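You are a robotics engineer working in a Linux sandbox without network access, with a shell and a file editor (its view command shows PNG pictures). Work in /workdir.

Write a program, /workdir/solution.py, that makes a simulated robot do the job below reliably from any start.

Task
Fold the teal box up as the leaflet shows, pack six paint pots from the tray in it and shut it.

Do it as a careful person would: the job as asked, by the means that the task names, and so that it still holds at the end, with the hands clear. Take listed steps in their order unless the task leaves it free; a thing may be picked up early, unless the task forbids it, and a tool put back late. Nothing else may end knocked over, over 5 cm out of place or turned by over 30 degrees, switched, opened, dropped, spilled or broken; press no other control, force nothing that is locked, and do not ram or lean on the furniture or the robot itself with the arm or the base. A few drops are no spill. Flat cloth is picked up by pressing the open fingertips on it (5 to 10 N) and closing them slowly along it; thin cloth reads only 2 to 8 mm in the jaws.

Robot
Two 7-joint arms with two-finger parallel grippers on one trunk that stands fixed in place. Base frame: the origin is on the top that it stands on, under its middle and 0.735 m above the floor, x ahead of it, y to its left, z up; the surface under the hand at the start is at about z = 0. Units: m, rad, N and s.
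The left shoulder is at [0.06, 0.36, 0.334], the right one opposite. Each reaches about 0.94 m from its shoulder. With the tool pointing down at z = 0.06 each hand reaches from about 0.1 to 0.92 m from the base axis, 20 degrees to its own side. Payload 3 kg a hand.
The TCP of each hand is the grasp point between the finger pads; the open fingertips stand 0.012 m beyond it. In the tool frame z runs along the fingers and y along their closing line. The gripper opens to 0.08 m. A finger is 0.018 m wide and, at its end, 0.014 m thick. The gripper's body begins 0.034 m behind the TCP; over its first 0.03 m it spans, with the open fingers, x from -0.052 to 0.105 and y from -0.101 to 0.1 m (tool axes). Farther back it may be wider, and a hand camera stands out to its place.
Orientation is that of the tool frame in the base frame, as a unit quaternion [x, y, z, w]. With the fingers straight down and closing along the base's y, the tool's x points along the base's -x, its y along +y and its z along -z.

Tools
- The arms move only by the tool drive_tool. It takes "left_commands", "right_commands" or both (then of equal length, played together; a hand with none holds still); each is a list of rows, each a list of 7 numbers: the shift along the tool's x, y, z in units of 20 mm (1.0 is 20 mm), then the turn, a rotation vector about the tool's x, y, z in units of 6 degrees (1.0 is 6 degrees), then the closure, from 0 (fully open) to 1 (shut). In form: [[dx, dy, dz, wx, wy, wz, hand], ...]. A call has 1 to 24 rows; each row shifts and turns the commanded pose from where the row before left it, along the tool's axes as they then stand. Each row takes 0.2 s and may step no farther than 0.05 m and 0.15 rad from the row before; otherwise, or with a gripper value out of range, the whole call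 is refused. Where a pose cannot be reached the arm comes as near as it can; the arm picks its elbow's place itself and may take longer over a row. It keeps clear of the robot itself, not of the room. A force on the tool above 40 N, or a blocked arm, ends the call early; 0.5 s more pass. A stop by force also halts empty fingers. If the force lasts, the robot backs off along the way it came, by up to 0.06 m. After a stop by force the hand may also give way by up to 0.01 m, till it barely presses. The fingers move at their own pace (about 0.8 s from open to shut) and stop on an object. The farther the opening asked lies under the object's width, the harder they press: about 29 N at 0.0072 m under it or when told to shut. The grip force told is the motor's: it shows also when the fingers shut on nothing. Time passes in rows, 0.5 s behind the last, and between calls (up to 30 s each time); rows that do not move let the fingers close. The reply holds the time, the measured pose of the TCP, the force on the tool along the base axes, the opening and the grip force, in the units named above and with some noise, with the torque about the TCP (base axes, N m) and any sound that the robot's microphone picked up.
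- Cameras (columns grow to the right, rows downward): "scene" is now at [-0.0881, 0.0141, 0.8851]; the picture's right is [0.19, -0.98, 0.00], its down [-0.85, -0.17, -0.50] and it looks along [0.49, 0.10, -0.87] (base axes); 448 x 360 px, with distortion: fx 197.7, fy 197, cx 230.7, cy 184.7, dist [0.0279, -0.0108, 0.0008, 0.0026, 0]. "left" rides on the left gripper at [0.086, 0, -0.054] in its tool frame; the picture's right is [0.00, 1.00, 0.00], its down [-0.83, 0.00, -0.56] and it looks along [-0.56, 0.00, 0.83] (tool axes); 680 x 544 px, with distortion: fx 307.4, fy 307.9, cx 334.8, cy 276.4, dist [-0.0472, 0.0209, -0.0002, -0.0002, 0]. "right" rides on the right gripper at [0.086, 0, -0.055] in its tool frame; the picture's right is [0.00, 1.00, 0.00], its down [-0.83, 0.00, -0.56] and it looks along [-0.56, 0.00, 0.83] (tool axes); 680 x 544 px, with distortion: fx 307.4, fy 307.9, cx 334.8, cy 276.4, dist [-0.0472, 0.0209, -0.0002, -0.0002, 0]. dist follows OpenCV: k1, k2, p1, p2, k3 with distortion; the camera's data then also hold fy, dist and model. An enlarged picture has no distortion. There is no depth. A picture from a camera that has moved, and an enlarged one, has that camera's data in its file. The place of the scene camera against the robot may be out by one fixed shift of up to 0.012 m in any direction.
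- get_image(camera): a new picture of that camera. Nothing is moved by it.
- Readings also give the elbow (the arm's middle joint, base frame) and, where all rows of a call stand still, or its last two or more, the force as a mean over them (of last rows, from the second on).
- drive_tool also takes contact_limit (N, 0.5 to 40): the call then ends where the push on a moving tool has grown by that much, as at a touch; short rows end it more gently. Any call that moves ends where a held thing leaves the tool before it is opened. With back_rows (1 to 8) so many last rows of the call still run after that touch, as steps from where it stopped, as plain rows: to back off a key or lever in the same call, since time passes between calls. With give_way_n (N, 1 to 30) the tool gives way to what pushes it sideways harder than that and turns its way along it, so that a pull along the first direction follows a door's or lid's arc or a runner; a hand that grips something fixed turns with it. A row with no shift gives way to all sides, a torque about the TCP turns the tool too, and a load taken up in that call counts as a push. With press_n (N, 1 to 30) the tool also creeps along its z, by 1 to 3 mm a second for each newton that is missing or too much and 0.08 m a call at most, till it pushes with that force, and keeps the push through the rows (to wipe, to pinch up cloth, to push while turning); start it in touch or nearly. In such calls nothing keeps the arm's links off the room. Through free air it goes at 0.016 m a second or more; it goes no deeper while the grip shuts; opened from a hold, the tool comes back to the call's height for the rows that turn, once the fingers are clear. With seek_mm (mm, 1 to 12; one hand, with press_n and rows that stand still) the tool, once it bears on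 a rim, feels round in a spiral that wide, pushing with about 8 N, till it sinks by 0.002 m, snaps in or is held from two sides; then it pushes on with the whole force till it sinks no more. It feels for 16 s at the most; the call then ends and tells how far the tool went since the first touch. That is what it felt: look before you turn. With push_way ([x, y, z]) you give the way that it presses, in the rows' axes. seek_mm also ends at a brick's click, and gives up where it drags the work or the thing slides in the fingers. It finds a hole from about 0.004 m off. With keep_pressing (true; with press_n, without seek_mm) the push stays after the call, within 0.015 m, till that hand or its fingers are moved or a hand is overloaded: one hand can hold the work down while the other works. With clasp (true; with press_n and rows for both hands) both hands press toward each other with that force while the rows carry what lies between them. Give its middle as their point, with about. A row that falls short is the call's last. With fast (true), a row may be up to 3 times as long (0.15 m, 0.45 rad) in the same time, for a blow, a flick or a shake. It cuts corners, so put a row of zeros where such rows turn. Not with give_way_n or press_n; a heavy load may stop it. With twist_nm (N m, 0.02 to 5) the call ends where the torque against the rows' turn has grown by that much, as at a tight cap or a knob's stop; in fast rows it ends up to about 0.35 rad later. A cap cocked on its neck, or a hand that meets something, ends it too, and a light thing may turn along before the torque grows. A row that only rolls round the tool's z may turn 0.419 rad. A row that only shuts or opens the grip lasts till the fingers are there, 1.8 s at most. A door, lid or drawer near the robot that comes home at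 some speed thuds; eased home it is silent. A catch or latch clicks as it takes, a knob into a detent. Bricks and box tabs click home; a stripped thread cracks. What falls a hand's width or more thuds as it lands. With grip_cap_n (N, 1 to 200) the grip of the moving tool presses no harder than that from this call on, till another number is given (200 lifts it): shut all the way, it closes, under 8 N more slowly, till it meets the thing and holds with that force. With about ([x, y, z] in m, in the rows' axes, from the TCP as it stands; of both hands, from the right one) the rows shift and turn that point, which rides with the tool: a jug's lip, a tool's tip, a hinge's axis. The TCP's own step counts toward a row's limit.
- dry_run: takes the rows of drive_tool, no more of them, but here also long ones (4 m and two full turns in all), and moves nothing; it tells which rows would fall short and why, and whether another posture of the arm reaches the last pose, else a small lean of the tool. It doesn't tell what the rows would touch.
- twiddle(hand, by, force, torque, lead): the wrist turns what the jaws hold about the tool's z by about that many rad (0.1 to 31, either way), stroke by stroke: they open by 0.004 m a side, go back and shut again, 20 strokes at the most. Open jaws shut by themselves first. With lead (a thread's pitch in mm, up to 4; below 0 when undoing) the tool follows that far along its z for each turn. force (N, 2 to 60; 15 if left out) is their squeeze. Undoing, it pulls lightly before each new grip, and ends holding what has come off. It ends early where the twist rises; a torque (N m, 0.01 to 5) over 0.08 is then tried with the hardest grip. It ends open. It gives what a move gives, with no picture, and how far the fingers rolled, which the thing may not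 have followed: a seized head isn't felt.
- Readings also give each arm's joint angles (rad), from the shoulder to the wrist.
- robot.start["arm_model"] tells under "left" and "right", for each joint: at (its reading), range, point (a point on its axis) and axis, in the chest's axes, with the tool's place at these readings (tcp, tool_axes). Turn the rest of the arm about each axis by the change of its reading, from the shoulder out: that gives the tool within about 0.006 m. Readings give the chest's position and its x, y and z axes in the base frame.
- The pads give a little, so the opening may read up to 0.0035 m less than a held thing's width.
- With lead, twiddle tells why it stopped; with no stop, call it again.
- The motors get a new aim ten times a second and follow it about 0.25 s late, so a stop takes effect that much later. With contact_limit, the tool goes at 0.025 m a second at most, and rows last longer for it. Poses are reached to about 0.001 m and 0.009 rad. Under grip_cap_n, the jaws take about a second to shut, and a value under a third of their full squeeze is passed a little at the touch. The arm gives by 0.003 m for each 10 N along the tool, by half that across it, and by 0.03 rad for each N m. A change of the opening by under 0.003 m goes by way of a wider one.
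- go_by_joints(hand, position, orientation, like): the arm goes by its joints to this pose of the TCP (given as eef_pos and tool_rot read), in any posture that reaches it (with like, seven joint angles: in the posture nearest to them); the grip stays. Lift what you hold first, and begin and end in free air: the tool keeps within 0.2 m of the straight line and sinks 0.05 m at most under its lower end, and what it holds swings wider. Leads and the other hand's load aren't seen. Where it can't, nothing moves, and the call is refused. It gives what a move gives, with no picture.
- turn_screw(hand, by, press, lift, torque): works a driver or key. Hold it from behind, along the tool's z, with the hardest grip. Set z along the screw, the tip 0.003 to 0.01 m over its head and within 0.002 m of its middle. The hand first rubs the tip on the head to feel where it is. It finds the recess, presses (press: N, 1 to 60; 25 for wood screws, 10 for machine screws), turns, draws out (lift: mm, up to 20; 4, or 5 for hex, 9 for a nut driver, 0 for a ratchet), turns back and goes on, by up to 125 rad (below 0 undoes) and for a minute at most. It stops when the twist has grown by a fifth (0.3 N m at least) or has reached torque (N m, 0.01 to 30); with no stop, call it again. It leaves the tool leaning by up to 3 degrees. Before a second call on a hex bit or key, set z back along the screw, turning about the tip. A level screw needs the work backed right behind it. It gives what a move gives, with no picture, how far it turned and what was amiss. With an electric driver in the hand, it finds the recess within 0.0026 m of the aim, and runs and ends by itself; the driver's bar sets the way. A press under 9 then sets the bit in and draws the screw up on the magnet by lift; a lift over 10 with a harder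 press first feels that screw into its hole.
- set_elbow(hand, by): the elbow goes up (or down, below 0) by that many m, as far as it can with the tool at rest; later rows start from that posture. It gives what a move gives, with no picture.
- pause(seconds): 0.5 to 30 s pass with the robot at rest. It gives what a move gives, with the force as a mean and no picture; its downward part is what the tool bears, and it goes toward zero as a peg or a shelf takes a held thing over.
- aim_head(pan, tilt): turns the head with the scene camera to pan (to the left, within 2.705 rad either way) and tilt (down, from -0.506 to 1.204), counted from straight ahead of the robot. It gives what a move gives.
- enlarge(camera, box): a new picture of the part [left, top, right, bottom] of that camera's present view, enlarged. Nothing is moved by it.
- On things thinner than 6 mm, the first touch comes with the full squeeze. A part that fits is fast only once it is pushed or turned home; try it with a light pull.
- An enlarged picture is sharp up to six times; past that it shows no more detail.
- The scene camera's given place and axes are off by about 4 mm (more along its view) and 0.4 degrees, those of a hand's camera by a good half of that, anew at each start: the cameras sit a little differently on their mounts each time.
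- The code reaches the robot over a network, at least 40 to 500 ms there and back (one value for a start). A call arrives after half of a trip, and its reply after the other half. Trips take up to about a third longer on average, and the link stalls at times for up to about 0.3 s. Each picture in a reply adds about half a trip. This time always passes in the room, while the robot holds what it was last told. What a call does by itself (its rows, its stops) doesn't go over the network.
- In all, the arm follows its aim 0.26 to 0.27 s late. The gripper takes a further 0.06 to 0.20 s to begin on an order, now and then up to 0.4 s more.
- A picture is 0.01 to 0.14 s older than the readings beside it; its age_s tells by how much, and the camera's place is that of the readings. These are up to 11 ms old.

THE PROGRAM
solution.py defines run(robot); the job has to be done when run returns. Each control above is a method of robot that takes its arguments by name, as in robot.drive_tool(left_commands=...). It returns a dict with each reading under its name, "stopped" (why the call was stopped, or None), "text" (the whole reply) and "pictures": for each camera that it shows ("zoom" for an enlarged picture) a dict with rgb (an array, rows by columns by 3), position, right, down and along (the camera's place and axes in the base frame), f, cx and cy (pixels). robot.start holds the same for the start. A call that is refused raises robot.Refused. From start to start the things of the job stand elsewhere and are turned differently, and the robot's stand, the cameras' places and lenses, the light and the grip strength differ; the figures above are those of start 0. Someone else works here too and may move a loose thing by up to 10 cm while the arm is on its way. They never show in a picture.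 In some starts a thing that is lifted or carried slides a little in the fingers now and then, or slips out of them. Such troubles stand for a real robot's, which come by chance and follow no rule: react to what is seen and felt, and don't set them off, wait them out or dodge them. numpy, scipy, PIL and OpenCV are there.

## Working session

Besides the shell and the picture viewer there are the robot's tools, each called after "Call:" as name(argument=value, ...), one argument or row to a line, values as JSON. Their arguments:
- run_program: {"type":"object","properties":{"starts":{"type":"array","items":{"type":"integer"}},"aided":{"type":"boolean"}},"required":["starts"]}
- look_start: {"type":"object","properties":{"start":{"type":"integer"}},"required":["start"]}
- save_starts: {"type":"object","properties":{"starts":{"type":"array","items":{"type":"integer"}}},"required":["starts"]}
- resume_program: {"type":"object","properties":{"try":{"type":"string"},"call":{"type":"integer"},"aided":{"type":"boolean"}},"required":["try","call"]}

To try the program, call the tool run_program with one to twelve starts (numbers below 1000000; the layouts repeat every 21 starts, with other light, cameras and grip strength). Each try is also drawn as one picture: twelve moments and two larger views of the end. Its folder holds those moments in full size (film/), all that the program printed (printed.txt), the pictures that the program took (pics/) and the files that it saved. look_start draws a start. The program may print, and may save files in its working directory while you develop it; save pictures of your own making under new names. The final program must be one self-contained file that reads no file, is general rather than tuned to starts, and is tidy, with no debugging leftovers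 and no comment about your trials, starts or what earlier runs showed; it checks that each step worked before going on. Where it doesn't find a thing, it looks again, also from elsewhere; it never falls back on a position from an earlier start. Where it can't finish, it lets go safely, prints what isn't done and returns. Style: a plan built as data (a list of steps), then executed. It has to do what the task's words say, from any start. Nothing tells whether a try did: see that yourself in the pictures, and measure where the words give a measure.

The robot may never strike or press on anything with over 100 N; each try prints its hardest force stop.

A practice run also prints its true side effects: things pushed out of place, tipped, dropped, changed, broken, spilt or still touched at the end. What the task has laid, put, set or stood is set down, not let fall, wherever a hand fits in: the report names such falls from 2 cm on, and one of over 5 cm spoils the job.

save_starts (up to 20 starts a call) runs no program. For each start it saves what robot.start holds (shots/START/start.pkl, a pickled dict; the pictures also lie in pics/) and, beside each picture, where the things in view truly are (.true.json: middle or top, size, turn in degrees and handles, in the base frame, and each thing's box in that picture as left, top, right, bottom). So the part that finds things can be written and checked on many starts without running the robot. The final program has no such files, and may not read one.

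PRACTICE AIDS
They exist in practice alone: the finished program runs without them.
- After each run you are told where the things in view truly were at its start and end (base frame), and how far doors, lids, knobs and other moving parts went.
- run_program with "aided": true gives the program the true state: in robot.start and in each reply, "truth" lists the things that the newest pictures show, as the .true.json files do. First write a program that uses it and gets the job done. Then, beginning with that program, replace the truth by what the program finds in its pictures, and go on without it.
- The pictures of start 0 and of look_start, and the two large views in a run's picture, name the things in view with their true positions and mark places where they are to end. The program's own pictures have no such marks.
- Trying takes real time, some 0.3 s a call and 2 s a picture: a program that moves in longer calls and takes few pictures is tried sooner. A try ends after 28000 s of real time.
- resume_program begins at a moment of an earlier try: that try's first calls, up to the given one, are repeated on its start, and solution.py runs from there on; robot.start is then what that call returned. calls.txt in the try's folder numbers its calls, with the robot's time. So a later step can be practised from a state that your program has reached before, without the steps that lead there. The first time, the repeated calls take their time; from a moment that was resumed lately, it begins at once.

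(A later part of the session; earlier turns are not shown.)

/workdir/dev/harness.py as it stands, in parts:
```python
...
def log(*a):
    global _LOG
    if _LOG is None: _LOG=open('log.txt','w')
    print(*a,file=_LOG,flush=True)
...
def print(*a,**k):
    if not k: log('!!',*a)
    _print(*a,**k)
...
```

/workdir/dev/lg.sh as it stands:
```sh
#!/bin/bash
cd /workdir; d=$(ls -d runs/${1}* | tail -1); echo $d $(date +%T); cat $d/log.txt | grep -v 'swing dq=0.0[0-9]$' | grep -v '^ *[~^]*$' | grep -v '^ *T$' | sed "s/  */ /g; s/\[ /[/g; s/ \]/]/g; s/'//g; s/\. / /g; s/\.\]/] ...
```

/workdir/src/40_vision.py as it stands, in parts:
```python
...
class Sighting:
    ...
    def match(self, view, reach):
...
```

```bash
cd /workdir
cat > dev/ff.sh <<'E'
#!/bin/bash
# lines before each failure: ff.sh RUN [before] [max]
/workdir/dev/lg.sh $1 | grep -m ${3:-1} -B ${2:-10} '^!!' | sed 's/ M o/ o/; s/(the readings are from after the stop); the commanded pose is now the measured one//' | cut -c1-170
E
chmod +x dev/ff.sh; dev/lg.sh 075_start28 | grep -m1 -A6 '^!!' | tail -3; for s in 28 36 38 21; do echo "-- $s"; dev/ff.sh 075_start$s 12; done
```

```text
 V367 UNSURE a0.76 n33 d10.8 [353 203 -2] e[0.1 1.5 -0.2] 
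 opt r c0.09 p[-128 -137] cam180 lean[-0 -0] gap0
369 t561 r swing dq=0.13
-- 28
341 t517 r [0.2 -202.7 16.2] F [-0.6 -0.2 -0.8] o0.0 h24
342 t519 r [0.1 -203 13.1] F [0.2 -0.7 -0.1] o0.0 h24
343 t521 r [0.4 -195 13.8] F [-1.7 -18.4 5.9] o0.0 h25
344 t524 r [-0.1 -188.4 96.6] F [-0.4 -0.4 -0.5] o0.0 h23
345 t526 l [64.4 141.3 100] F [0.1 -0.5 -0.7] o79.4 h1
 V348 UNSURE a0.74 n299 d0.4 [353 203 -2] e[-0 1.1 -0.3] IW=3(+3) 
349 t529 l [64.5 139.6 160.6] F [-1 0.2 -0.8] o79.4 h0
350 t530 r [-0.3 -187.7 160.5] F [-0 1.1 -0.1] o0.0 h-0
 V354 UNSURE a0.77 n218 d1.0 [353 202 -2] e[-0.5 0 -0.2] IW=3(+4) 
 opt l c0.53 p[40 44] cam180 lean[-0 -0] gap0
357 t544 l [39.4 44.2 190.1] F [0.2 -0 -0.1] o0.0 h0
 V359 a0.80 n307 d0.7 [353 202 -2] e[0.2 0.1 -0.1] IW=-0 
!! Trying to lift the edge of the inner wall: the inner wall stands at only -0 degrees
-- 36
335 t500 l swing dq=0.11
339 t510 l [80.6 3.2 107.3] F [0 0 -0.1] o80.0 h-0
 V343 a0.72 n287 d0.5 [354 197 -1] e[-0.1 -1.9 0.1] 
344 t514 l [81.2 3.1 24.9] F [0.3 0 0.6] o80.0 h0
345 t515 l [80.5 3 19.4] F [4.9 1 22] o78.7 h0
346 t517 r [-0.1 -202 17.2] F [-0.9 -0.3 -0.7] o0.1 h24
347 t519 r [0.1 -202.9 13.8] F [0.2 0.2 -0.1] o0.1 h24
348 t520 r [0.3 -203 12.8] F [-0.5 -0.5 0] o0.1 h24
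349 t522 r [-0.5 -193.2 14] F [-1.6 -13.7 4.2] o0.1 h25
350 t526 r [-0.7 -189.6 98.8] F [-1.1 0.1 -0.2] o0.1 h26
351 t527 l [78.6 4.6 103.5] F [0.2 0.4 0.3] o80.0 h2
 V354 a0.74 n273 d0.5 [349 199 -2] e[0 -1.7 0] IW=2 
!! Trying to lift the edge of the inner wall: the inner wall stands at only 2 degrees
-- 38
 opt l c0.73 p[-15 334] cam-0 lean[-27 -0] gap0
572 t948 r [13.1 142.4 101.5] F [0 0 0] o0.2 h-0
 V576 a0.74 n231 d0.9 [218 98 -41] e[0.1 1.8 -0] WT=90(+10) LLW=88 
577 t952 r [13.7 142.8 19.3] F [-0.1 0.7 0.7] o0.2 h-0
578 t953 r [13.1 143.9 16.4] F [1.8 -5.5 15.9] o0.2 h-0
579 t956 l [-15.9 335 18.8] F [0.4 0 0.5] o0.0 h25
580 t957 l [-15.7 333.9 15.9] F [-0.6 -0.4 -0.2] o0.0 h25
581 t958 l [-15.9 333.7 15.1] F [-1.8 0.4 2.8] o0.0 h25
582 t961 l [-15.3 324.9 15.2] F [0.4 17.2 1.8] o0.0 h25
583 t964 l [-14.4 318.5 97.1] F [-0.7 0.2 1.4] o0.0 h25
584 t966 r [13.6 143.1 90.7] F [-1 0.1 0.1] o0.2 h-1
 V587 a0.74 n225 d0.8 [219 97 -41] e[0.6 1.6 0] WT=90(+10) FLAP=6 
!! Trying to fold up the flap: the lid flap stands at only 6 degrees
-- 21
 opt l c0.84 p[-142 214] cam90 lean[-0 -0] gap0
525 t825 l swing dq=0.30
528 t831 r [95.7 187.7 111.3] F [-0.3 0.3 0.1] o79.8 h-0
 V532 a0.86 n247 d0.6 [193 109 -55] e[0.1 -0.2 0.1] RLW=87(-2) 
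533 t833 r [96.7 188.1 30.1] F [-0.3 0.5 -0.5] o79.8 h-0
534 t835 r [96.1 188.6 23.1] F [2.4 -3.7 12.3] o79.0 h-0
535 t837 l [-142.7 215 17.1] F [0.8 -0.3 -0.4] o0.2 h24
536 t839 l [-142.6 214.8 13.5] F [-0.2 0.2 0.8] o0.2 h24
537 t841 l [-132.5 215.3 13.4] F [-19 4.2 4.2] o0.2 h24
538 t844 l [-129.5 213.7 97.9] F [0.5 0.3 0.2] o0.2 h24
539 t846 r [94.6 186.4 99.3] F [1.2 -0.9 -0.1] o79.7 h0
 V542 a0.85 n235 d0.6 [193 108 -55] e[-0 0.1 0] LLW=10 
!! Trying to fold up the left wing: the left lid wing stands at only 10 degrees
```

```bash
cd /workdir && cat > dev/pries.py <<'E'
import re,glob,sys,numpy as np
rows=[]
for d in sorted(glob.glob('/workdir/runs/%s*/log.txt'%sys.argv[1])):
    L=[re.sub(r'\s+',' ',l).replace('[ ','[').replace(' ]',']').strip() for l in open(d)]
    for i,l in enumerate(L):
        m=re.match(r'opt (\w) c\S+ p\[(\S+) (\S+)\] cam(\S+) lean\[(\S+) (\S+)\] gap0',l)
        if not m: continue
        h=m[1]; seq=[]; res=None
        for k in L[i+1:i+40]:
            if k.startswith(('opt','==')): break
            q=re.match(r'(\d+) t\d+ %s \[(.*?)\] F \[(.*?)\]'%h,k)
            if q: seq.append((np.array(q[2].split(),float),np.array(q[3].split(),float),q[1]))
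            if k.startswith('V') and len(seq)>3 and res is None: res=k
        if len(seq)<4 or not res or seq[-3][0][2]>17 or seq[-4][0][2]>21: continue
        x,y=float(m[2]),float(m[3]); name='IW' if y<-190 else 'FLAP' if y>320 else ('L' if x<0 else 'R')+('LW' if y>150 else 'S'); ax=1 if name in('IW','FLAP') else 0
        a=re.search(r' %s=(-?\d+)'%name,res); e=re.search(r' e\[(.*?)\]',res); e=float(e[1].split()[ax])*np.sign((x,y)[ax]) if e else 0
        lean=np.hypot(float(m[5]),float(m[6])); z0=12.3+(0 if lean<5 else 1.25 if lean<20 else 1.6)
        low,b=seq[-3],seq[-2]
        rows.append((name,int(a[1]) if a else -9,d.split('start')[1].split('/')[0],h,'l%.0f'%lean,'e%.1f'%e,'z%.1f>%.1f'%(low[0][2]-z0,b[0][2]-z0),'in%.1f'%abs(b[0][ax]-low[0][ax]),'F%.0f/%.0f'%(abs(b[1][ax]),b[1][2])))
rows.sort()
for n in sorted({r[0] for r in rows}): print(n,' | '.join(' '.join(map(str,r[1:])) for r in rows if r[0]==n))
E
python3 dev/pries.py 075
```

```text
FLAP 6 38 l l27 e1.6 z1.3>83.2 in6.4 F0/1 | 23 30 l l0 e1.0 z1.2>0.8 in8.8 F15/0 | 23 34 l l0 e0.9 z0.9>1.4 in8.1 F17/2 | 24 25 l l0 e1.1 z1.7>1.1 in8.6 F14/-0 | 24 40 l l0 e1.0 z0.5>2.1 in7.0 F15/-0
IW 2 36 r l0 e1.7 z1.7>86.5 in3.6 F0/-0 | 3 28 r l0 e-1.1 z1.5>84.3 in6.6 F0/-0 | 14 24 r l0 e0.2 z0.4>0.2 in9.0 F15/4 | 16 21 r l0 e0.4 z0.8>1.0 in8.2 F17/7 | 17 30 r l0 e0.2 z0.5>0.8 in8.9 F15/5 | 17 34 r l0 e1.0 z1.1>0.3 in9.2 F17/6 | 17 39 r l0 e0.3 z0.6>0.5 in8.6 F16/5 | 17 40 r l0 e0.8 z0.5>0.6 in9.9 F17/5 | 18 25 r l0 e0.1 z0.5>0.7 in8.5 F17/6 | 18 31 r l0 e0.6 z0.5>0.9 in8.9 F16/8 | 20 32 r l0 e0.2 z1.1>0.9 in8.0 F20/8 | 20 38 r l0 e0.1 z0.7>0.0 in7.3 F19/9
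LLW 10 21 l l0 e0.0 z1.1>85.6 in3.0 F0/0 | 20 40 l l0 e-0.0 z1.1>0.9 in9.7 F18/3 | 21 30 l l0 e0.1 z0.4>0.4 in10.8 F17/3 | 21 31 l l0 e-0.1 z1.2>1.2 in9.3 F16/3 | 21 34 l l15 e-0.9 z0.8>1.5 in9.9 F13/0 | 22 38 l l15 e-0.2 z0.6>1.3 in10.5 F15/-0 | 23 25 l l15 e-0.9 z1.0>1.8 in9.2 F16/1
LS 21 25 r l15 e-0.3 z0.8>1.0 in10.1 F7/-0 | 22 24 r l15 e0.2 z0.6>1.1 in9.7 F8/1 | 22 28 r l15 e0.2 z0.8>1.6 in10.0 F9/-0 | 22 38 r l15 e0.0 z0.5>1.1 in10.4 F9/0 | 22 39 r l15 e0.7 z0.8>1.5 in10.3 F7/0 | 22 40 r l15 e0.1 z0.9>1.1 in9.8 F8/0 | 23 21 r l15 e-0.2 z0.8>1.1 in9.1 F9/-0 | 23 30 r l15 e-0.3 z0.8>1.5 in9.5 F8/-0 | 23 31 r l15 e-0.3 z0.5>1.2 in9.8 F10/-0 | 23 34 r l15 e-0.3 z1.0>1.8 in9.3 F10/0 | 23 36 r l15 e0.4 z1.1>1.1 in10.1 F9/0 | 24 32 r l15 e-0.0 z0.8>0.8 in9.0 F11/1
RLW -9 39 r l27 e-0.0 z1.2>1.2 in5.0 F2/0 | 20 40 r l15 e0.6 z1.1>1.0 in7.3 F11/1 | 21 21 r l15 e0.6 z0.8>1.0 in8.2 F13/5 | 21 24 l l27 e1.0 z1.1>2.5 in10.7 F9/-0 | 21 38 r l27 e0.7 z1.2>1.2 in8.6 F12/0 | 23 25 r l27 e1.1 z1.2>1.1 in8.1 F13/1 | 23 30 r l27 e0.6 z1.0>1.2 in8.9 F10/0 | 23 31 l l15 e1.6 z1.0>2.9 in11.5 F9/0 | 24 34 l l15 e1.1 z1.1>3.8 in8.8 F13/-0
RS 22 30 r l15 e-0.1 z0.9>1.8 in10.1 F9/0 | 22 32 l l15 e0.3 z0.8>2.8 in10.5 F9/-0 | 22 36 r l15 e-0.3 z1.2>1.8 in10.8 F8/0 | 23 21 r l15 e0.7 z0.9>1.9 in10.0 F9/0 | 23 24 r l15 e0.1 z1.0>0.8 in10.2 F10/1 | 23 25 r l15 e0.2 z1.1>1.1 in10.2 F9/1 | 23 28 r l27 e-0.2 z1.3>1.2 in9.4 F11/1 | 23 31 l l27 e0.3 z1.1>2.9 in10.0 F12/0 | 23 38 r l15 e-0.0 z0.8>1.8 in9.1 F9/-0 | 23 39 r l15 e-0.2 z0.5>1.4 in9.8 F9/0 | 23 40 r l15 e0.2 z1.1>2.2 in9.5 F8/0 | 24 34 l l15 e0.3 z1.2>3.1 in10.0 F12/0
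```

```bash
cd /workdir && for s in 24 31 39 25; do echo "-- $s"; dev/ff.sh 075_start$s 9 | cut -c1-150; done; echo; dev/ff.sh 075_start32 140 | grep -A60 -m1 'gap42' | awk 'NR<=36' | cut -c1-110
```

```text
-- 24
 V572 a0.83 n230 d0.7 [299 195 -21] e[0.9 0.2 0.3] RLW=88 RBE=58(-2) 
== 15 fold up the right wing call 572 real 1521 cpu 121
 opt r c0.35 p[84 181] cam-58 lean[-14 -17] gap80
 opt l c0.98 p[-142 230] cam90 lean[-0 -0] gap0
577 t900 r [84.5 181 120.1] F [0 0.1 -0] o80.0 h-0
 V581 a0.88 n273 d0.6 [298 196 -21] e[0.2 0 0.3] FW=96(+6) 
582 t902 r [85.7 181 38.3] F [-1.2 -0.2 0.2] o80.0 h0
583 t904 r [85.7 181.9 31.7] F [0.4 -2.5 9.7] o79.6 h-0
584 t905 l [-142.7 228.9 82.5] F [-0.2 -0.1 -0.3] o0.3 h23 stopped in row 4 (left hand): the arm was blocked (arm near the robots body); the commanded
!! Trying to fold up the left wing: stopped in row 4 (left hand): the arm was blocked (arm near the robots body); the commanded pose is now the measur
-- 31
566 t874 l [-130.5 228.4 97.6] F [0.6 0.6 0.2] o0.1 h23
567 t875 r [74.8 180.6 99.8] F [-0.2 0.9 -0.7] o80.1 h0
 V570 a0.86 n242 d0.7 [206 193 -45] e[0.1 0.7 0.1] LLW=21 
 opt r c0.27 p[105 179] cam-79 lean[-13 -13] gap80
 opt l c0.56 p[-136 230] cam90 lean[-15 -0] gap0
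 V577 a0.86 n302 d0.6 [206 193 -45] e[0 0.6 -0] 
578 t884 r [105.6 179.9 32.5] F [-0.3 -0.4 0.2] o80.1 h0
579 t886 r [104.9 180.8 25.8] F [1.3 -4.4 11] o78.6 h0
580 t888 l [-147.5 230.2 16.7] F [-1.3 1.1 0.3] o4.4 h4 stopped in row 7 (left hand): the force on the tool passed its limit at 40 N 
!! Trying to fold up the left wing: stopped in row 7 (left hand): the force on the tool passed its limit at 40 N 
-- 39
481 t825 l [-50.5 247.8 103.2] F [-0.3 0.1 -0.1] o0.1 h-0
482 t826 r [142.7 199.7 97.6] F [-0.1 0.2 0.3] o0.0 h0
 V486 a0.89 n275 d0.5 [226 102 -42] e[0.1 0.2 0.2] 
487 t830 l [-50.4 248.2 21.4] F [0 0.6 0.1] o0.1 h0
488 t832 l [-50.6 248 16.2] F [-1.3 1.5 17.4] o0.1 h0
489 t834 r [142.8 200 19.3] F [0 0.4 1] o0.0 h26
490 t836 r [143 200.1 15.5] F [0.2 -0.5 0.5] o0.0 h26
491 t837 r [143 200.1 15.1] F [-0.5 -2 0.9] o0.0 h26
492 t839 r [138 198.8 15.1] F [1.9 -0.9 0.4] o0.0 h5 stopped in row 4 (right hand): the force on the tool passed its limit at 40 N 
!! Trying to fold up the right wing: stopped in row 4 (right hand): the force on the tool passed its limit at 40 N 
-- 25
671 t1047 r [54.5 -59.9 109.6] F [-0 1 0] o79.6 h-0
 V674 a0.88 n240 d0.7 [368 119 -2] e[0.4 0.4 0.2] LBE=93 
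== 19 crease the left back ear call 674 real 1721 cpu 90
 opt r c0.62 p[-105 -26] cam84 lean[13 3] gap80
 opt l c0.66 p[84 61] cam90 lean[-0 15] gap78
 V683 a0.85 n241 d0.8 [368 119 -2] e[-0 -0.1 -0.2] 
684 t1063 r [-104.3 -25.8 30.6] F [0.1 -0.6 0.5] o79.6 h0
685 t1064 r [-104.2 -25.4 24.4] F [-1 -2.5 9] o79.1 h-0
686 t1066 l [82.7 112.9 52.7] F [-0.8 -0.2 0.2] o77.6 h3 stopped in row 5 (left hand): the force on the tool passed its limit at 40 N 
!! Trying to crease the right back ear: stopped in row 5 (left hand): the force on the tool passed its limit at 40 N 

 opt l c1.76 p[0 90] cam90 lean[-0 21] gap42
 opt r c0.04 p[0 -170] cam180 lean[-0 -0] gap36
338 t612 r [-0 -202.6 122.4] F [-0 0.1 -0.2] o36.1 h0
 V342 a0.86 n317 d0.4 [354 201 -2] e[-0.3 -0.2 0.1] LFE=75(-39) 
343 t618 l [0.4 89.8 55.9] F [0.9 1.6 8.5] o41.4 h1
344 t620 l [0.2 90.5 55] F [0.8 2.4 9.7] o41.4 h0
345 t625 r [0.6 -82.3 87.4] F [-0.3 -3.5 1.2] o35.3 h12
346 t629 r [0.4 -68.8 56.7] F [1.1 -1 4.6] o21.1 h12
347 t631 r [0.2 -71.9 56.5] F [-1 -3.5 5.7] o10.0 h12
348 t633 l [0.5 92.4 53.5] F [0.1 8.6 11.7] o43.8 h6
349 t634 r [0.3 -66.8 54.8] F [0.2 -3 3.9] o24.6 h13
350 t637 r [-0.8 -67 27.9] F [-0.4 -2.3 4.5] o24.5 h14
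351 t640 r [-0.7 -71.3 27.6] F [-0.6 -1.9 2.8] o19.3 h13
352 t642 r [-0.8 -72 27] F [-1.4 -4.4 7.7] o17.5 h12
353 t645 r [-0.5 -73.2 25.8] F [-1.6 -3.5 6.8] o15.3 h12
354 t648 r [-0.3 -74.1 23.9] F [-3.1 -8 12.8] o12.5 h12
355 t650 r [-0.5 -75 23.3] F [-3 -2.3 19.3] o11.3 h12
356 t653 r [-0.4 -75.2 23] F [-4.2 -4.2 24.1] o10.7 h10
357 t656 r [0.1 -76.2 22.6] F [-2.7 -0.4 27.6] o9.4 h11
358 t659 r [0.3 -76.4 22.2] F [-3.5 -2.7 29.6] o9.3 h11
359 t661 r [0.4 -75.7 21.9] F [-4.5 -4 28] o18.7 h11
360 t664 r [-0.3 -78.1 22.5] F [-0.2 2.6 5.3] o18.7 h12
361 t665 l [0.4 90.8 54.4] F [0.3 2.3 11.9] o45.8 h2
362 t667 r [-0.1 -78.7 22.8] F [-2.2 -0.6 3.7] o23.5 h12
363 t669 r [-0.6 -78.4 27] F [-0.5 2 -1.3] o23.8 h11
364 t673 r [-1.3 -81.1 26.3] F [0.1 7.1 -0.1] o9.1 h13
365 t675 r [-0.7 -81.4 23] F [-2.2 -5.3 8.7] o9.0 h13
366 t678 r [-0.5 -81.3 22.9] F [-2.4 -4.1 9.1] o9.0 h12
367 t680 r [-0.5 -81.2 22.9] F [-2 0 13.8] o9.0 h12
368 t683 r [-0.4 -81.2 22.8] F [-3 -4.9 21.5] o9.0 h12
369 t686 r [-0.3 -81.1 22.7] F [-4.9 -2.9 24.1] o9.0 h12
370 t688 r [-0.2 -81.1 22.6] F [-3.8 -3.5 30.9] o9.0 h11
371 t691 r [-0.1 -81.1 22.6] F [-5.1 -0.3 29.4] o9.0 h12
372 t693 r [0.2 -80.7 21.8] F [-4.6 1.1 27.6] o18.3 h12
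373 t695 r [-0.4 -84 21.8] F [0.5 5.3 5.4] o18.4 h12
374 t697 l [0.2 89.7 54.3] F [1.7 -0.3 12.1] o46.8 h1
```

```bash
cd /workdir && wc -l src/*.py dev/*.py
```

```text
    65 src/10_util.py
   148 src/20_arm.py
   200 src/30_box.py
   271 src/40_vision.py
   128 src/50_rig.py
   222 src/60_planner.py
   346 src/70_moves.py
   458 src/80_job.py
    43 src/90_plan.py
     1 dev/all.py
    20 dev/base.py
    40 dev/e1.py
    23 dev/e10.py
    27 dev/e2.py
    12 dev/e3.py
    29 dev/e4.py
    17 dev/e5.py
    17 dev/e6.py
    25 dev/e7.py
    32 dev/e8.py
    11 dev/e9.py
     9 dev/ed.py
    41 dev/env.py
     2 dev/full.py
   101 dev/harness.py
   110 dev/harness_old.py
    21 dev/kin.py
    90 dev/lib1.py
    16 dev/mk.py
    69 dev/mock.py
    11 dev/mont.py
    21 dev/pries.py
    13 dev/t1.py
    17 dev/t10.py
    12 dev/t11.py
     8 dev/t12.py
     9 dev/t13.py
    20 dev/t14.py
    18 dev/t15.py
    10 dev/t16.py
     3 dev/t17.py
    29 dev/t18.py
     8 dev/t19.py
    16 dev/t2.py
    13 dev/t20.py
    29 dev/t21.py
    23 dev/t3.py
    15 dev/t4.py
    24 dev/t5.py
    18 dev/t6.py
    13 dev/t7.py
    12 dev/t8.py
    12 dev/t9.py
     6 dev/truthroom.py
    23 dev/v1.py
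    10 dev/v10.py
    13 dev/v2.py
    13 dev/v3.py
    12 dev/v4.py
    22 dev/v5.py
     9 dev/v6.py
     9 dev/v7.py
     8 dev/v8.py
    20 dev/v9.py
    13 dev/vt.py
     2 dev/x.py
    10 dev/x_shut.py
  3118 total
```

```bash
cd /workdir && cat src/10_util.py src/20_arm.py src/30_box.py
```

```text
"""Fold the teal mailer box, pack the six paint pots in it and shut it.

One hand holds the card down while the other folds it. The job is the list PLAN at the end of this file.
Each step offers many ways of doing it, a planner picks one that both arms can reach, and the result is
checked before the next step begins. Lengths in the box's or the tool's own frame are mm, all others m.
"""
import itertools
import re
from collections import namedtuple

import cv2
import numpy as np
from scipy import linalg, ndimage, optimize, spatial
from scipy.sparse import csgraph
from scipy.spatial.transform import Rotation

MM = 0.001
X, Y, UP = np.eye(3)
HANDS = ("left", "right")
OTHER = {"left": "right", "right": "left"}


class Failed(Exception):
    """A step did not have the result it should have."""


def unit(v):
    v = np.asarray(v, float)
    return v / np.linalg.norm(v, axis=-1, keepdims=True)


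def length(v):
    return np.sqrt(np.einsum("...i,...i", v, v))


def turn(axis, degrees):
    """Rotation matrix about a unit axis; a stack of them for an array of angles."""
    K = np.array([[0, -axis[2], axis[1]], [axis[2], 0, -axis[0]], [-axis[1], axis[0], 0]])
    angle = np.radians(np.asarray(degrees, float))[..., None, None]
    return np.eye(3) + np.sin(angle) * K + (1 - np.cos(angle)) * (K @ K)


def heading(degrees):
    return turn(UP, degrees) @ X


def bearing(v):
    return np.degrees(np.arctan2(v[1], v[0]))


def wrap(degrees):
    return (degrees + 180) % 360 - 180


def pointing_down(closing, lean=(0, 0, 0)):
    """Tool axes with the closing line on the given bearing and the wrist leaning by a vector of degrees."""
    y = heading(closing)
    tilt = Rotation.from_rotvec(np.cross(UP, lean), degrees=True).as_matrix()
    return tilt @ np.column_stack([np.cross(y, -UP), y, -UP])


def block_distance(points, low, high):
    """Signed distance from points to an axis-parallel block."""
    out = np.maximum(low - points, points - high)
    return length(np.maximum(out, 0)) + np.minimum(np.maximum(np.maximum(out[..., 0], out[..., 1]), out[..., 2]), 0)


# ---------------------------------------------------------------- shape and kinematics of the arms

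TIP, FINGER_WIDTH, FINGER_THICKNESS, WIDE_OPEN = 12.3, 18, 14, 80
HAND_BLOCKS = np.array([                    # opposite corners in the tool frame
    [(-19, -101, -50), (19, 101, -34)], [(-28, -102, -100), (28, 102, -50)], [(-52, -18, -80), (-26, 18, -43)],
    [(73, -22, -84), (111, 22, -46)], [(0, -15, -110), (100, 15, -76)], [(-42, -42, -300), (42, 42, -100)]], float)
HAND_BALLS = np.array(                      # centre and radius in the tool frame
    [[0, y, -67, 33] for y in (-74, -37, 0, 37, 74)]
    + [[-33, 0, -62, 25], [92, 0, -65, 27], [58, 0, -90, 20], [0, -60, -128, 30], [0, 60, -128, 30],
       [0, 0, -125, 46], [0, 0, -165, 47], [0, 0, -207, 49], [0, 0, -250, 49]]) * MM
FINGER_BALLS = [(7, 5, 13), (10, -8, 14), (14, -20, 16), (15, -32, 18)]       # outward from the pad, along the tool, radius


def finger_blocks(gap):
    pad = gap / 2
    one = np.array([[(-9, pad, -5), (9, pad + 14, TIP)], [(-10, pad, -15), (10, pad + 19, -5)],
                    [(-10, pad, -34), (10, pad + 25, -15)]])
    return np.sort(np.concatenate([one, one * (1, -1, 1)]), axis=1)


def corners(blocks):
    return np.array([c for low, high in blocks for c in itertools.product(*zip(low, high))])


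def fingertip(R, way, gap=0, side=None):
    """The point of the fingertips (or of one side's) that lies farthest along a direction, from the TCP."""
    points = np.array([(sx * x, sy * (gap / 2 + y), z) for x, z in ((6.5, TIP), (9, TIP - 2.5)) for sx in (-1, 1)
                       for y in (0, FINGER_THICKNESS) for sy in ((side,) if side else (-1, 1))]) @ R.T
    reach = points @ way
    return points[reach > reach.max() - 0.1].mean(0)


def angle_about(axis, u, v):
    return np.arctan2(np.cross(u, v) @ axis, np.sum(u * v, -1) - (u @ axis) * (v @ axis))


def angles_about(outer, inner, u, v, sign):
    """Angles about two axes at right angles that take u to v."""
    along_outer, along_inner = v @ outer, u @ inner
    rest = np.sum(v * v, -1) - along_outer ** 2 - along_inner ** 2
    across = sign * np.sqrt(np.where(rest < 0, np.nan, rest))
    between = sum(a[..., None] * b for a, b in
                  ((along_outer, outer), (along_inner, inner), (across, np.cross(outer, inner))))
    return angle_about(outer, between, v), angle_about(inner, u, between)


def apply(R, v):
    return (R @ v[..., None])[..., 0]


def inverse(R):
    return np.swapaxes(R, -1, -2)


class Arm:
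    """Kinematics of one arm for whole batches of joint angles, and its shape as a set of balls."""

    def __init__(self, model, chest):
        self.at = np.array(model["at"])
        self.low, self.high = np.array(model["range"]).T
        self.points = np.array(model["point"]) + chest
        self.axes = unit(model["axis"])
        self.tcp = np.array(model["tcp"]) + chest
        self.tool = np.array(model["tool_axes"]).T
        shoulder, _, upper, elbow, wrist = self.points[:5]
        up = unit(upper - shoulder)
        fore = self.axes[4] * np.sign(self.axes[4] @ (wrist - elbow))
        inward = -np.sign(shoulder[1]) * self.axes[5]           # the arms are mirror images
        knuckle = self.tcp - 0.207 * self.tool[:, 2]
        balls = [(0, shoulder + s * self.axes[1], 0.066) for s in (-0.065, 0, 0.065)]
        balls += [(0, shoulder + s * self.axes[1] - 0.07 * UP, 0.064) for s in (-0.04, 0.04)]
        balls += [(1, shoulder + s * self.axes[1] + 0.07 * up, 0.064) for s in (-0.04, 0.04)]
        balls += [(2, shoulder + s * up, 0.062) for s in (0.13, 0.19, 0.25)]
        balls += [(3, elbow + s * self.axes[3], 0.062) for s in (-0.055, 0, 0.055)]
        balls += [(4, wrist - s * fore, 0.06) for s in (0.32, 0.27, 0.22)]
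        balls += [(4, wrist - s * fore + o * inward, r) for s, o, r in
                  ((0.17, 0.04, 0.045), (0.125, 0.07, 0.042), (0.075, 0.078, 0.044), (0, 0.075, 0.055), (0, 0, 0.055))]
        balls += [(5, (wrist + knuckle) / 2, 0.05)]
        balls += [(6, self.tcp + self.tool @ b[:3], b[3]) for b in HAND_BALLS]
        self.link, self.centre, self.radius = (np.array(column) for column in zip(*balls))

    def joint(self, i, radians):
        return turn(self.axes[i], np.degrees(radians))

    def links(self, q):
        """Rotation and shift of each link against the reference posture."""
        R, t = np.broadcast_to(np.eye(3), (len(q), 3, 3)), np.zeros((len(q), 3))
        links = []
        for i, point in enumerate(self.points):
            fixed = R @ point + t
            R = R @ self.joint(i, q[:, i] - self.at[i])
            t = fixed - R @ point
            links.append((R, t))
        return links

    def tool_pose(self, q):
        R, t = self.links(q)[6]
        return R @ self.tcp + t, R @ self.tool

    def balls(self, q):
        return np.concatenate([inverse(R @ self.centre[self.link == i].T) + t[:, None]
                               for i, (R, t) in enumerate(self.links(q))], axis=1)

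    def slack(self, q):
        return np.minimum(q - self.low, self.high - q).min(-1)

    def postures(self, p, R, rolls=40):
        """Joint angles that reach each tool pose, over the last joint's whole range, and their poses' numbers."""
        shoulder, elbow, wrist, knuckle = self.points[[0, 3, 4, 6]]
        pose, q7, flip, side = (g.ravel() for g in np.meshgrid(
            np.arange(len(p)), np.linspace(self.low[6] + 0.1, self.high[6] - 0.1, rolls) - self.at[6],
            (-1, 1), (-1, 1), indexing="ij"))
        R7 = (R @ self.tool.T)[pose]
        R6 = R7 @ self.joint(6, -q7)
        reach = p[pose] + R7 @ (knuckle - self.tcp) + R6 @ (wrist - knuckle) - shoulder
        a, b = wrist - elbow, shoulder - elbow
        cosine = (a @ a + b @ b - np.sum(reach * reach, 1)) / (2 * length(a) * length(b))
        q4 = angle_about(self.axes[3], a, b) - np.arccos(np.where(abs(cosine) > 1, np.nan, cosine))
        R4 = self.joint(3, q4)
        q5, q6 = angles_about(*self.axes[4:6], apply(inverse(R6), -reach), inverse(R4) @ b - a, flip)
        R3 = R6 @ inverse(R4 @ self.joint(4, q5) @ self.joint(5, q6))
        q1, q2 = angles_about(*self.axes[:2], np.broadcast_to(self.axes[2], reach.shape), R3 @ self.axes[2], side)
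        q3 = angle_about(self.axes[2], self.axes[1], inverse(self.joint(0, q1) @ self.joint(1, q2)) @ R3 @ self.axes[1])
        middle = (self.low + self.high) / 2
        q = (np.column_stack([q1, q2, q3, q4, q5, q6, q7]) + self.at - middle + np.pi) % (2 * np.pi) - np.pi + middle
        good = self.slack(q) > 0
        return q[good], pose[good]

    def follow(self, q, p, R):
        """Where the joints end when the tool goes straight to a pose with the least joint motion; nan if it cannot."""
        q, busy = q.copy(), np.flatnonzero(np.isfinite(q[:, 0]))
        for _ in range(16):
            links = self.links(q[busy])
            tcp, tool = links[6][0] @ self.tcp + links[6][1], links[6][0] @ self.tool
            miss = np.hstack([p[busy] - tcp, np.cross(tool, R[busy], axis=1).sum(2) / 2])
            size = np.maximum(length(miss[:, :3]) / 0.05, length(miss[:, 3:]) / 0.25)
            axes = np.stack([turned @ axis for (turned, _), axis in zip(links, self.axes)], 1)
            levers = np.stack([tcp - turned @ point - t for (turned, t), point in zip(links, self.points)], 1)
            JT = np.concatenate([np.cross(axes, levers), axes], axis=2)
            wanted = (miss / np.maximum(size, 1)[:, None])[..., None]
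            q[busy] += (JT @ np.linalg.solve(inverse(JT) @ JT + 1e-4 * np.eye(6), wanted))[..., 0]
            busy = busy[size > 0.1]
            if not len(busy):
                break
        q[busy] = np.nan
        return q


# ---------------------------------------------------------------- the box and the things around it
# Box frame: origin under the middle of the base, x to the right side, y toward the lid.

CARD = 3.2
INSIDE = np.array([82.4, 68.4])             # half the room between the folded walls
RIM_Y, RIM_HEIGHT = -73.3, 54.5             # top of the folded front wall
POTS, POT_RADIUS, POT_HEIGHT, TRAY_FLOOR = 6, 19, 27, 4
LID_HEIGHT = (TRAY_FLOOR + POT_HEIGHT) * MM
TRAY_SIZE = np.array([0.22, 0.15, 0.012])
LEAFLET_SIZE, LEAFLET_SLANT = np.array([0.42, 0.193, 0.265]), 0.14
TABLE_LEFT = 0.5                            # beyond this y the card may overhang the table
SQUARE = np.array([(-1, -1, 0), (1, -1, 0), (1, 1, 0), (-1, 1, 0)])
TABLE_CORNERS = (0.22, 0.07, 0) + SQUARE * (0.36, 0.48, 0)      # of the part of the table that is searched
PLACE_SCALE = np.array([1, 1, 0.003])       # makes a turn of the box comparable with a shift

Panel = namedtuple("Panel", "parent hinge out reach outline")


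def cut_blank():
    """The panels as they lie flat: the middle of each hinge, the way out to the free edge and the outline."""
    panels = {}

    def add(name, parent, hinge, out, outline):
        outline = np.array([(*corner, CARD / 2) for corner in outline])
        hinge, out = np.array([*hinge, CARD / 2]), np.array([*out, 0.0])
        panels[name] = Panel(parent, hinge, out, ((outline - hinge) @ out).max(), outline)

    def across(name, parent, out, half):
        add(name, parent, (0, half[0][1]), (0, out), half + [(-x, y) for x, y in half[::-1]])

    across("base", None, 1, [(84, -76.5), (84, 76.5)])
    across("front wall", "base", -1, [(84, -76.5), (84, -127.5)])
    across("wall top", "front wall", -1, [(84, -127.5), (82, -134)])
    across("inner wall", "wall top", -1, [(80, -134), (77.5, -182)])
    across("back wall", "base", 1, [(83.5, 76.5), (83.5, 127.5)])
    across("lid", "back wall", 1, [(79.5, 127.5), (79.5, 270.5)])
    across("lid flap", "lid", 1, [(73, 270.5), (62, 312.5)])
    wing = [(79.5, 133), (88, 135), (97, 142), (107, 156), (114, 167), (121.5, 182), (121.5, 247), (79.5, 263)]
    ear = [(87, 73.2), (87, 131), (123, 131), (132.5, 112), (132.5, 73.2)]
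    for side, sx in (("left", -1), ("right", 1)):
        add(f"{side} side", "base", (84 * sx, 0), (sx, 0),
            [(sx * x, y) for x, y in ((84, -73.2), (134.5, -73.2), (134.5, 73.2), (84, 73.2))])
        add(f"{side} lid wing", "lid", (79.5 * sx, 214.5), (sx, 0), [(sx * x, y) for x, y in wing])
        for end, sy in (("front", -1), ("back", 1)):
            add(f"{side} {end} ear", f"{side} side", (84 * sx, 73.2 * sy), (0, sy), [(sx * x, sy * y) for x, y in ear])
    return panels


PANELS = cut_blank()


def along_outline(outline, spacing):
    return np.concatenate([np.linspace(a, b, int(np.ceil(length(b - a) / spacing)), endpoint=False)
                           for a, b in zip(outline, np.roll(outline, -1, 0))])


def cover(outline):
    middle = outline.mean(0)
    return np.concatenate([along_outline(middle + (outline - middle) * scale, spacing)
                           for scale, spacing in ((1, 8), (0.6, 15), (0.25, 20))])


PANEL_POINTS = {name: cover(panel.outline) for name, panel in PANELS.items()}

# A tool pose to pass. If it names the states that the box may then be in, the planner checks it.
Way = namedtuple("Way", "p R gap speed folds", defaults=(0, 0.12, None))


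class Box:
    """Where the box lies and how far each crease is folded, in degrees."""

    def __init__(self, x, y, yaw, folds=None):
        self.place = np.array([x, y, yaw], float)
        self.origin, self.axes = np.array([x, y, 0.0]), turn(UP, yaw)
        self.folds = dict(folds or {})

    def moved(self, place):
        return Box(*place, self.folds)

    def folded(self, folds):
        return Box(*self.place, {**self.folds, **folds})

    def world(self, points):
        return self.origin + np.asarray(points) * MM @ self.axes.T

    def local(self, points):
        return (points - self.origin) @ self.axes / MM

    def placed(self, ways):
        return [way._replace(p=self.world(way.p), R=self.axes @ way.R) for way in ways]

    def frames(self):
        frames = {}
        for name, panel in PANELS.items():
            R, t = frames.get(panel.parent, (np.eye(3), np.zeros(3)))
            turned = R @ turn((panel.out[1], -panel.out[0], 0), self.folds.get(name, 0))
            frames[name] = turned, R @ panel.hinge + t - turned @ panel.hinge
        return frames

    def points(self):
        frames = self.frames()
        return self.world(np.concatenate([p @ frames[name][0].T + frames[name][1] for name, p in PANEL_POINTS.items()]))

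    def gone(self, other):
        """How far the farthest corner of the blank has to go to lie as the other does."""
        ends = [(x, y, 0) for x in (-84, 84) for y in (-182, 312)]
        return length(self.world(ends) - other.world(ends)).max()

    def holds(self, pot):
        return (abs(self.local(pot)[:2]) < INSIDE).all()

    def raised_points(self):
        points = self.points()
        return points[points[:, 2] > 2 * CARD * MM]


def post_distance(points, x, y, radius, top):
    return np.maximum(np.hypot(points[..., 0] - x, points[..., 1] - y) - radius, points[..., 2] - top)


def in_frame(points, place):
    return (points - (place[0], place[1], 0)) @ turn(UP, place[2])


class Room:
    """All that is to be kept clear of besides the box. Places are (x, y, yaw)."""

    def __init__(self, shoulders):
        self.shoulders = shoulders
        self.leaflet = None             # middle of its lower edge, its x along that edge and its y to its back
        self.tray = None
        self.pots = []                  # middles of their lids

    def robot_distance(self, points):
        parts = [post_distance(points, -0.015, 0, 0.03, 2), post_distance(points, 0, 0, 0.052, 0.08),
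                 block_distance(points, (-0.09, -0.032, 0.06), (0.075, 0.032, 0.105))]
        for x, y, z in self.shoulders:
            parts += [post_distance(points, x, y, 0.072, z - 0.1),
                      block_distance(points, (x - 0.155, y - 0.095, -1), (x - 0.02, y + 0.095, 0.09))]
        return np.min(parts, axis=0)

    def leaflet_distance(self, points):
        if self.leaflet is None:
            return block_distance(points, (0.3, -2, -1), (2, 2, LEAFLET_SIZE[2]))
        p = in_frame(points, self.leaflet)
        width, depth, height = LEAFLET_SIZE
        return np.maximum(block_distance(p, (-width / 2, 0, -1), (width / 2, depth, height)),
                          p @ unit((0, -height, LEAFLET_SLANT)))

    def tray_distance(self, points):
        return block_distance(in_frame(points, self.tray), -TRAY_SIZE * (0.5, 0.5, 100), TRAY_SIZE * (0.5, 0.5, 1))

    def bounds_distance(self, points):
        """The arms keep off the far wall, under its shelf and over whatever lies beyond the right arm."""
        return np.min([0.74 - points[..., 0], block_distance(points, (0.46, -2, 0.69), (2, 2, 2)),
                       block_distance(points, (0.14, -2, -1), (2, -0.33, 0.05))], axis=0)

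    def distance(self, points):
        return np.min([self.robot_distance(points), self.leaflet_distance(points), self.bounds_distance(points)], axis=0)

    def card_distance(self, points, passing=False):
        """Flat card can pass under the robot's feet, though it cannot be worked on there."""
        robot = np.where(passing & (points[..., 2] < 2 * CARD * MM), 1, self.robot_distance(points))
        return np.min([robot, self.leaflet_distance(points), self.bounds_distance(points), self.tray_distance(points)], axis=0)

    def settle(self, box):
        """The nearest place at which the box has room around it."""
        def faults(change):
            crowding = np.maximum(0.035 - self.card_distance(box.moved(box.place + change / PLACE_SCALE).points()[::3]), 0)
            return np.append(change, 2 * length(crowding))

        return box.place + optimize.least_squares(faults, np.zeros(3), x_scale=0.01, max_nfev=25).x / PLACE_SCALE

    def slide(self, box, goal, count=12):
        """Places by which the box gets to a goal on the table, on a short way that keeps off the things around."""
        points = box.local(box.points())[::3] * MM

        def places(inner):
            return np.vstack([box.place, inner.reshape(-1, 3) / PLACE_SCALE, goal])

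        def faults(inner):
            all_places = places(inner)
            cloud = points @ inverse(turn(UP, all_places[:, 2])) + (all_places * (1, 1, 0))[:, None]
            crowding = length(np.maximum(0.014 - self.card_distance(cloud, passing=True), 0))
            return np.append(np.diff(all_places * PLACE_SCALE, axis=0), 2 * crowding)

        straight = np.linspace(box.place, goal, count + 1)[1:-1] * PLACE_SCALE
        return places(optimize.least_squares(faults, straight.ravel(), x_scale=0.01, max_nfev=25).x)

    def handy_spot(self, near, spare):
        """The free place for a pot on the tray that is nearest to a point."""
        grid = np.array(list(itertools.product(np.linspace(-0.07, 0.07, 15), (-0.035, 0, 0.035), [0])))
        spots = grid @ turn(UP, self.tray[2]).T + (*self.tray[:2], LID_HEIGHT)
        return min(spots, key=lambda spot: length(spot - near) + sum(length(spot - pot) < 0.06 for pot in self.pots if pot is not spare))

    def pot_points(self, spare=None):
        rim = heading(np.arange(0, 360, 24)) * (POT_RADIUS - CARD / 2) * MM - CARD / 2 * MM * UP
        return np.concatenate([np.zeros((0, 3))] + [pot + rim for pot in self.pots if pot is not spare])
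```

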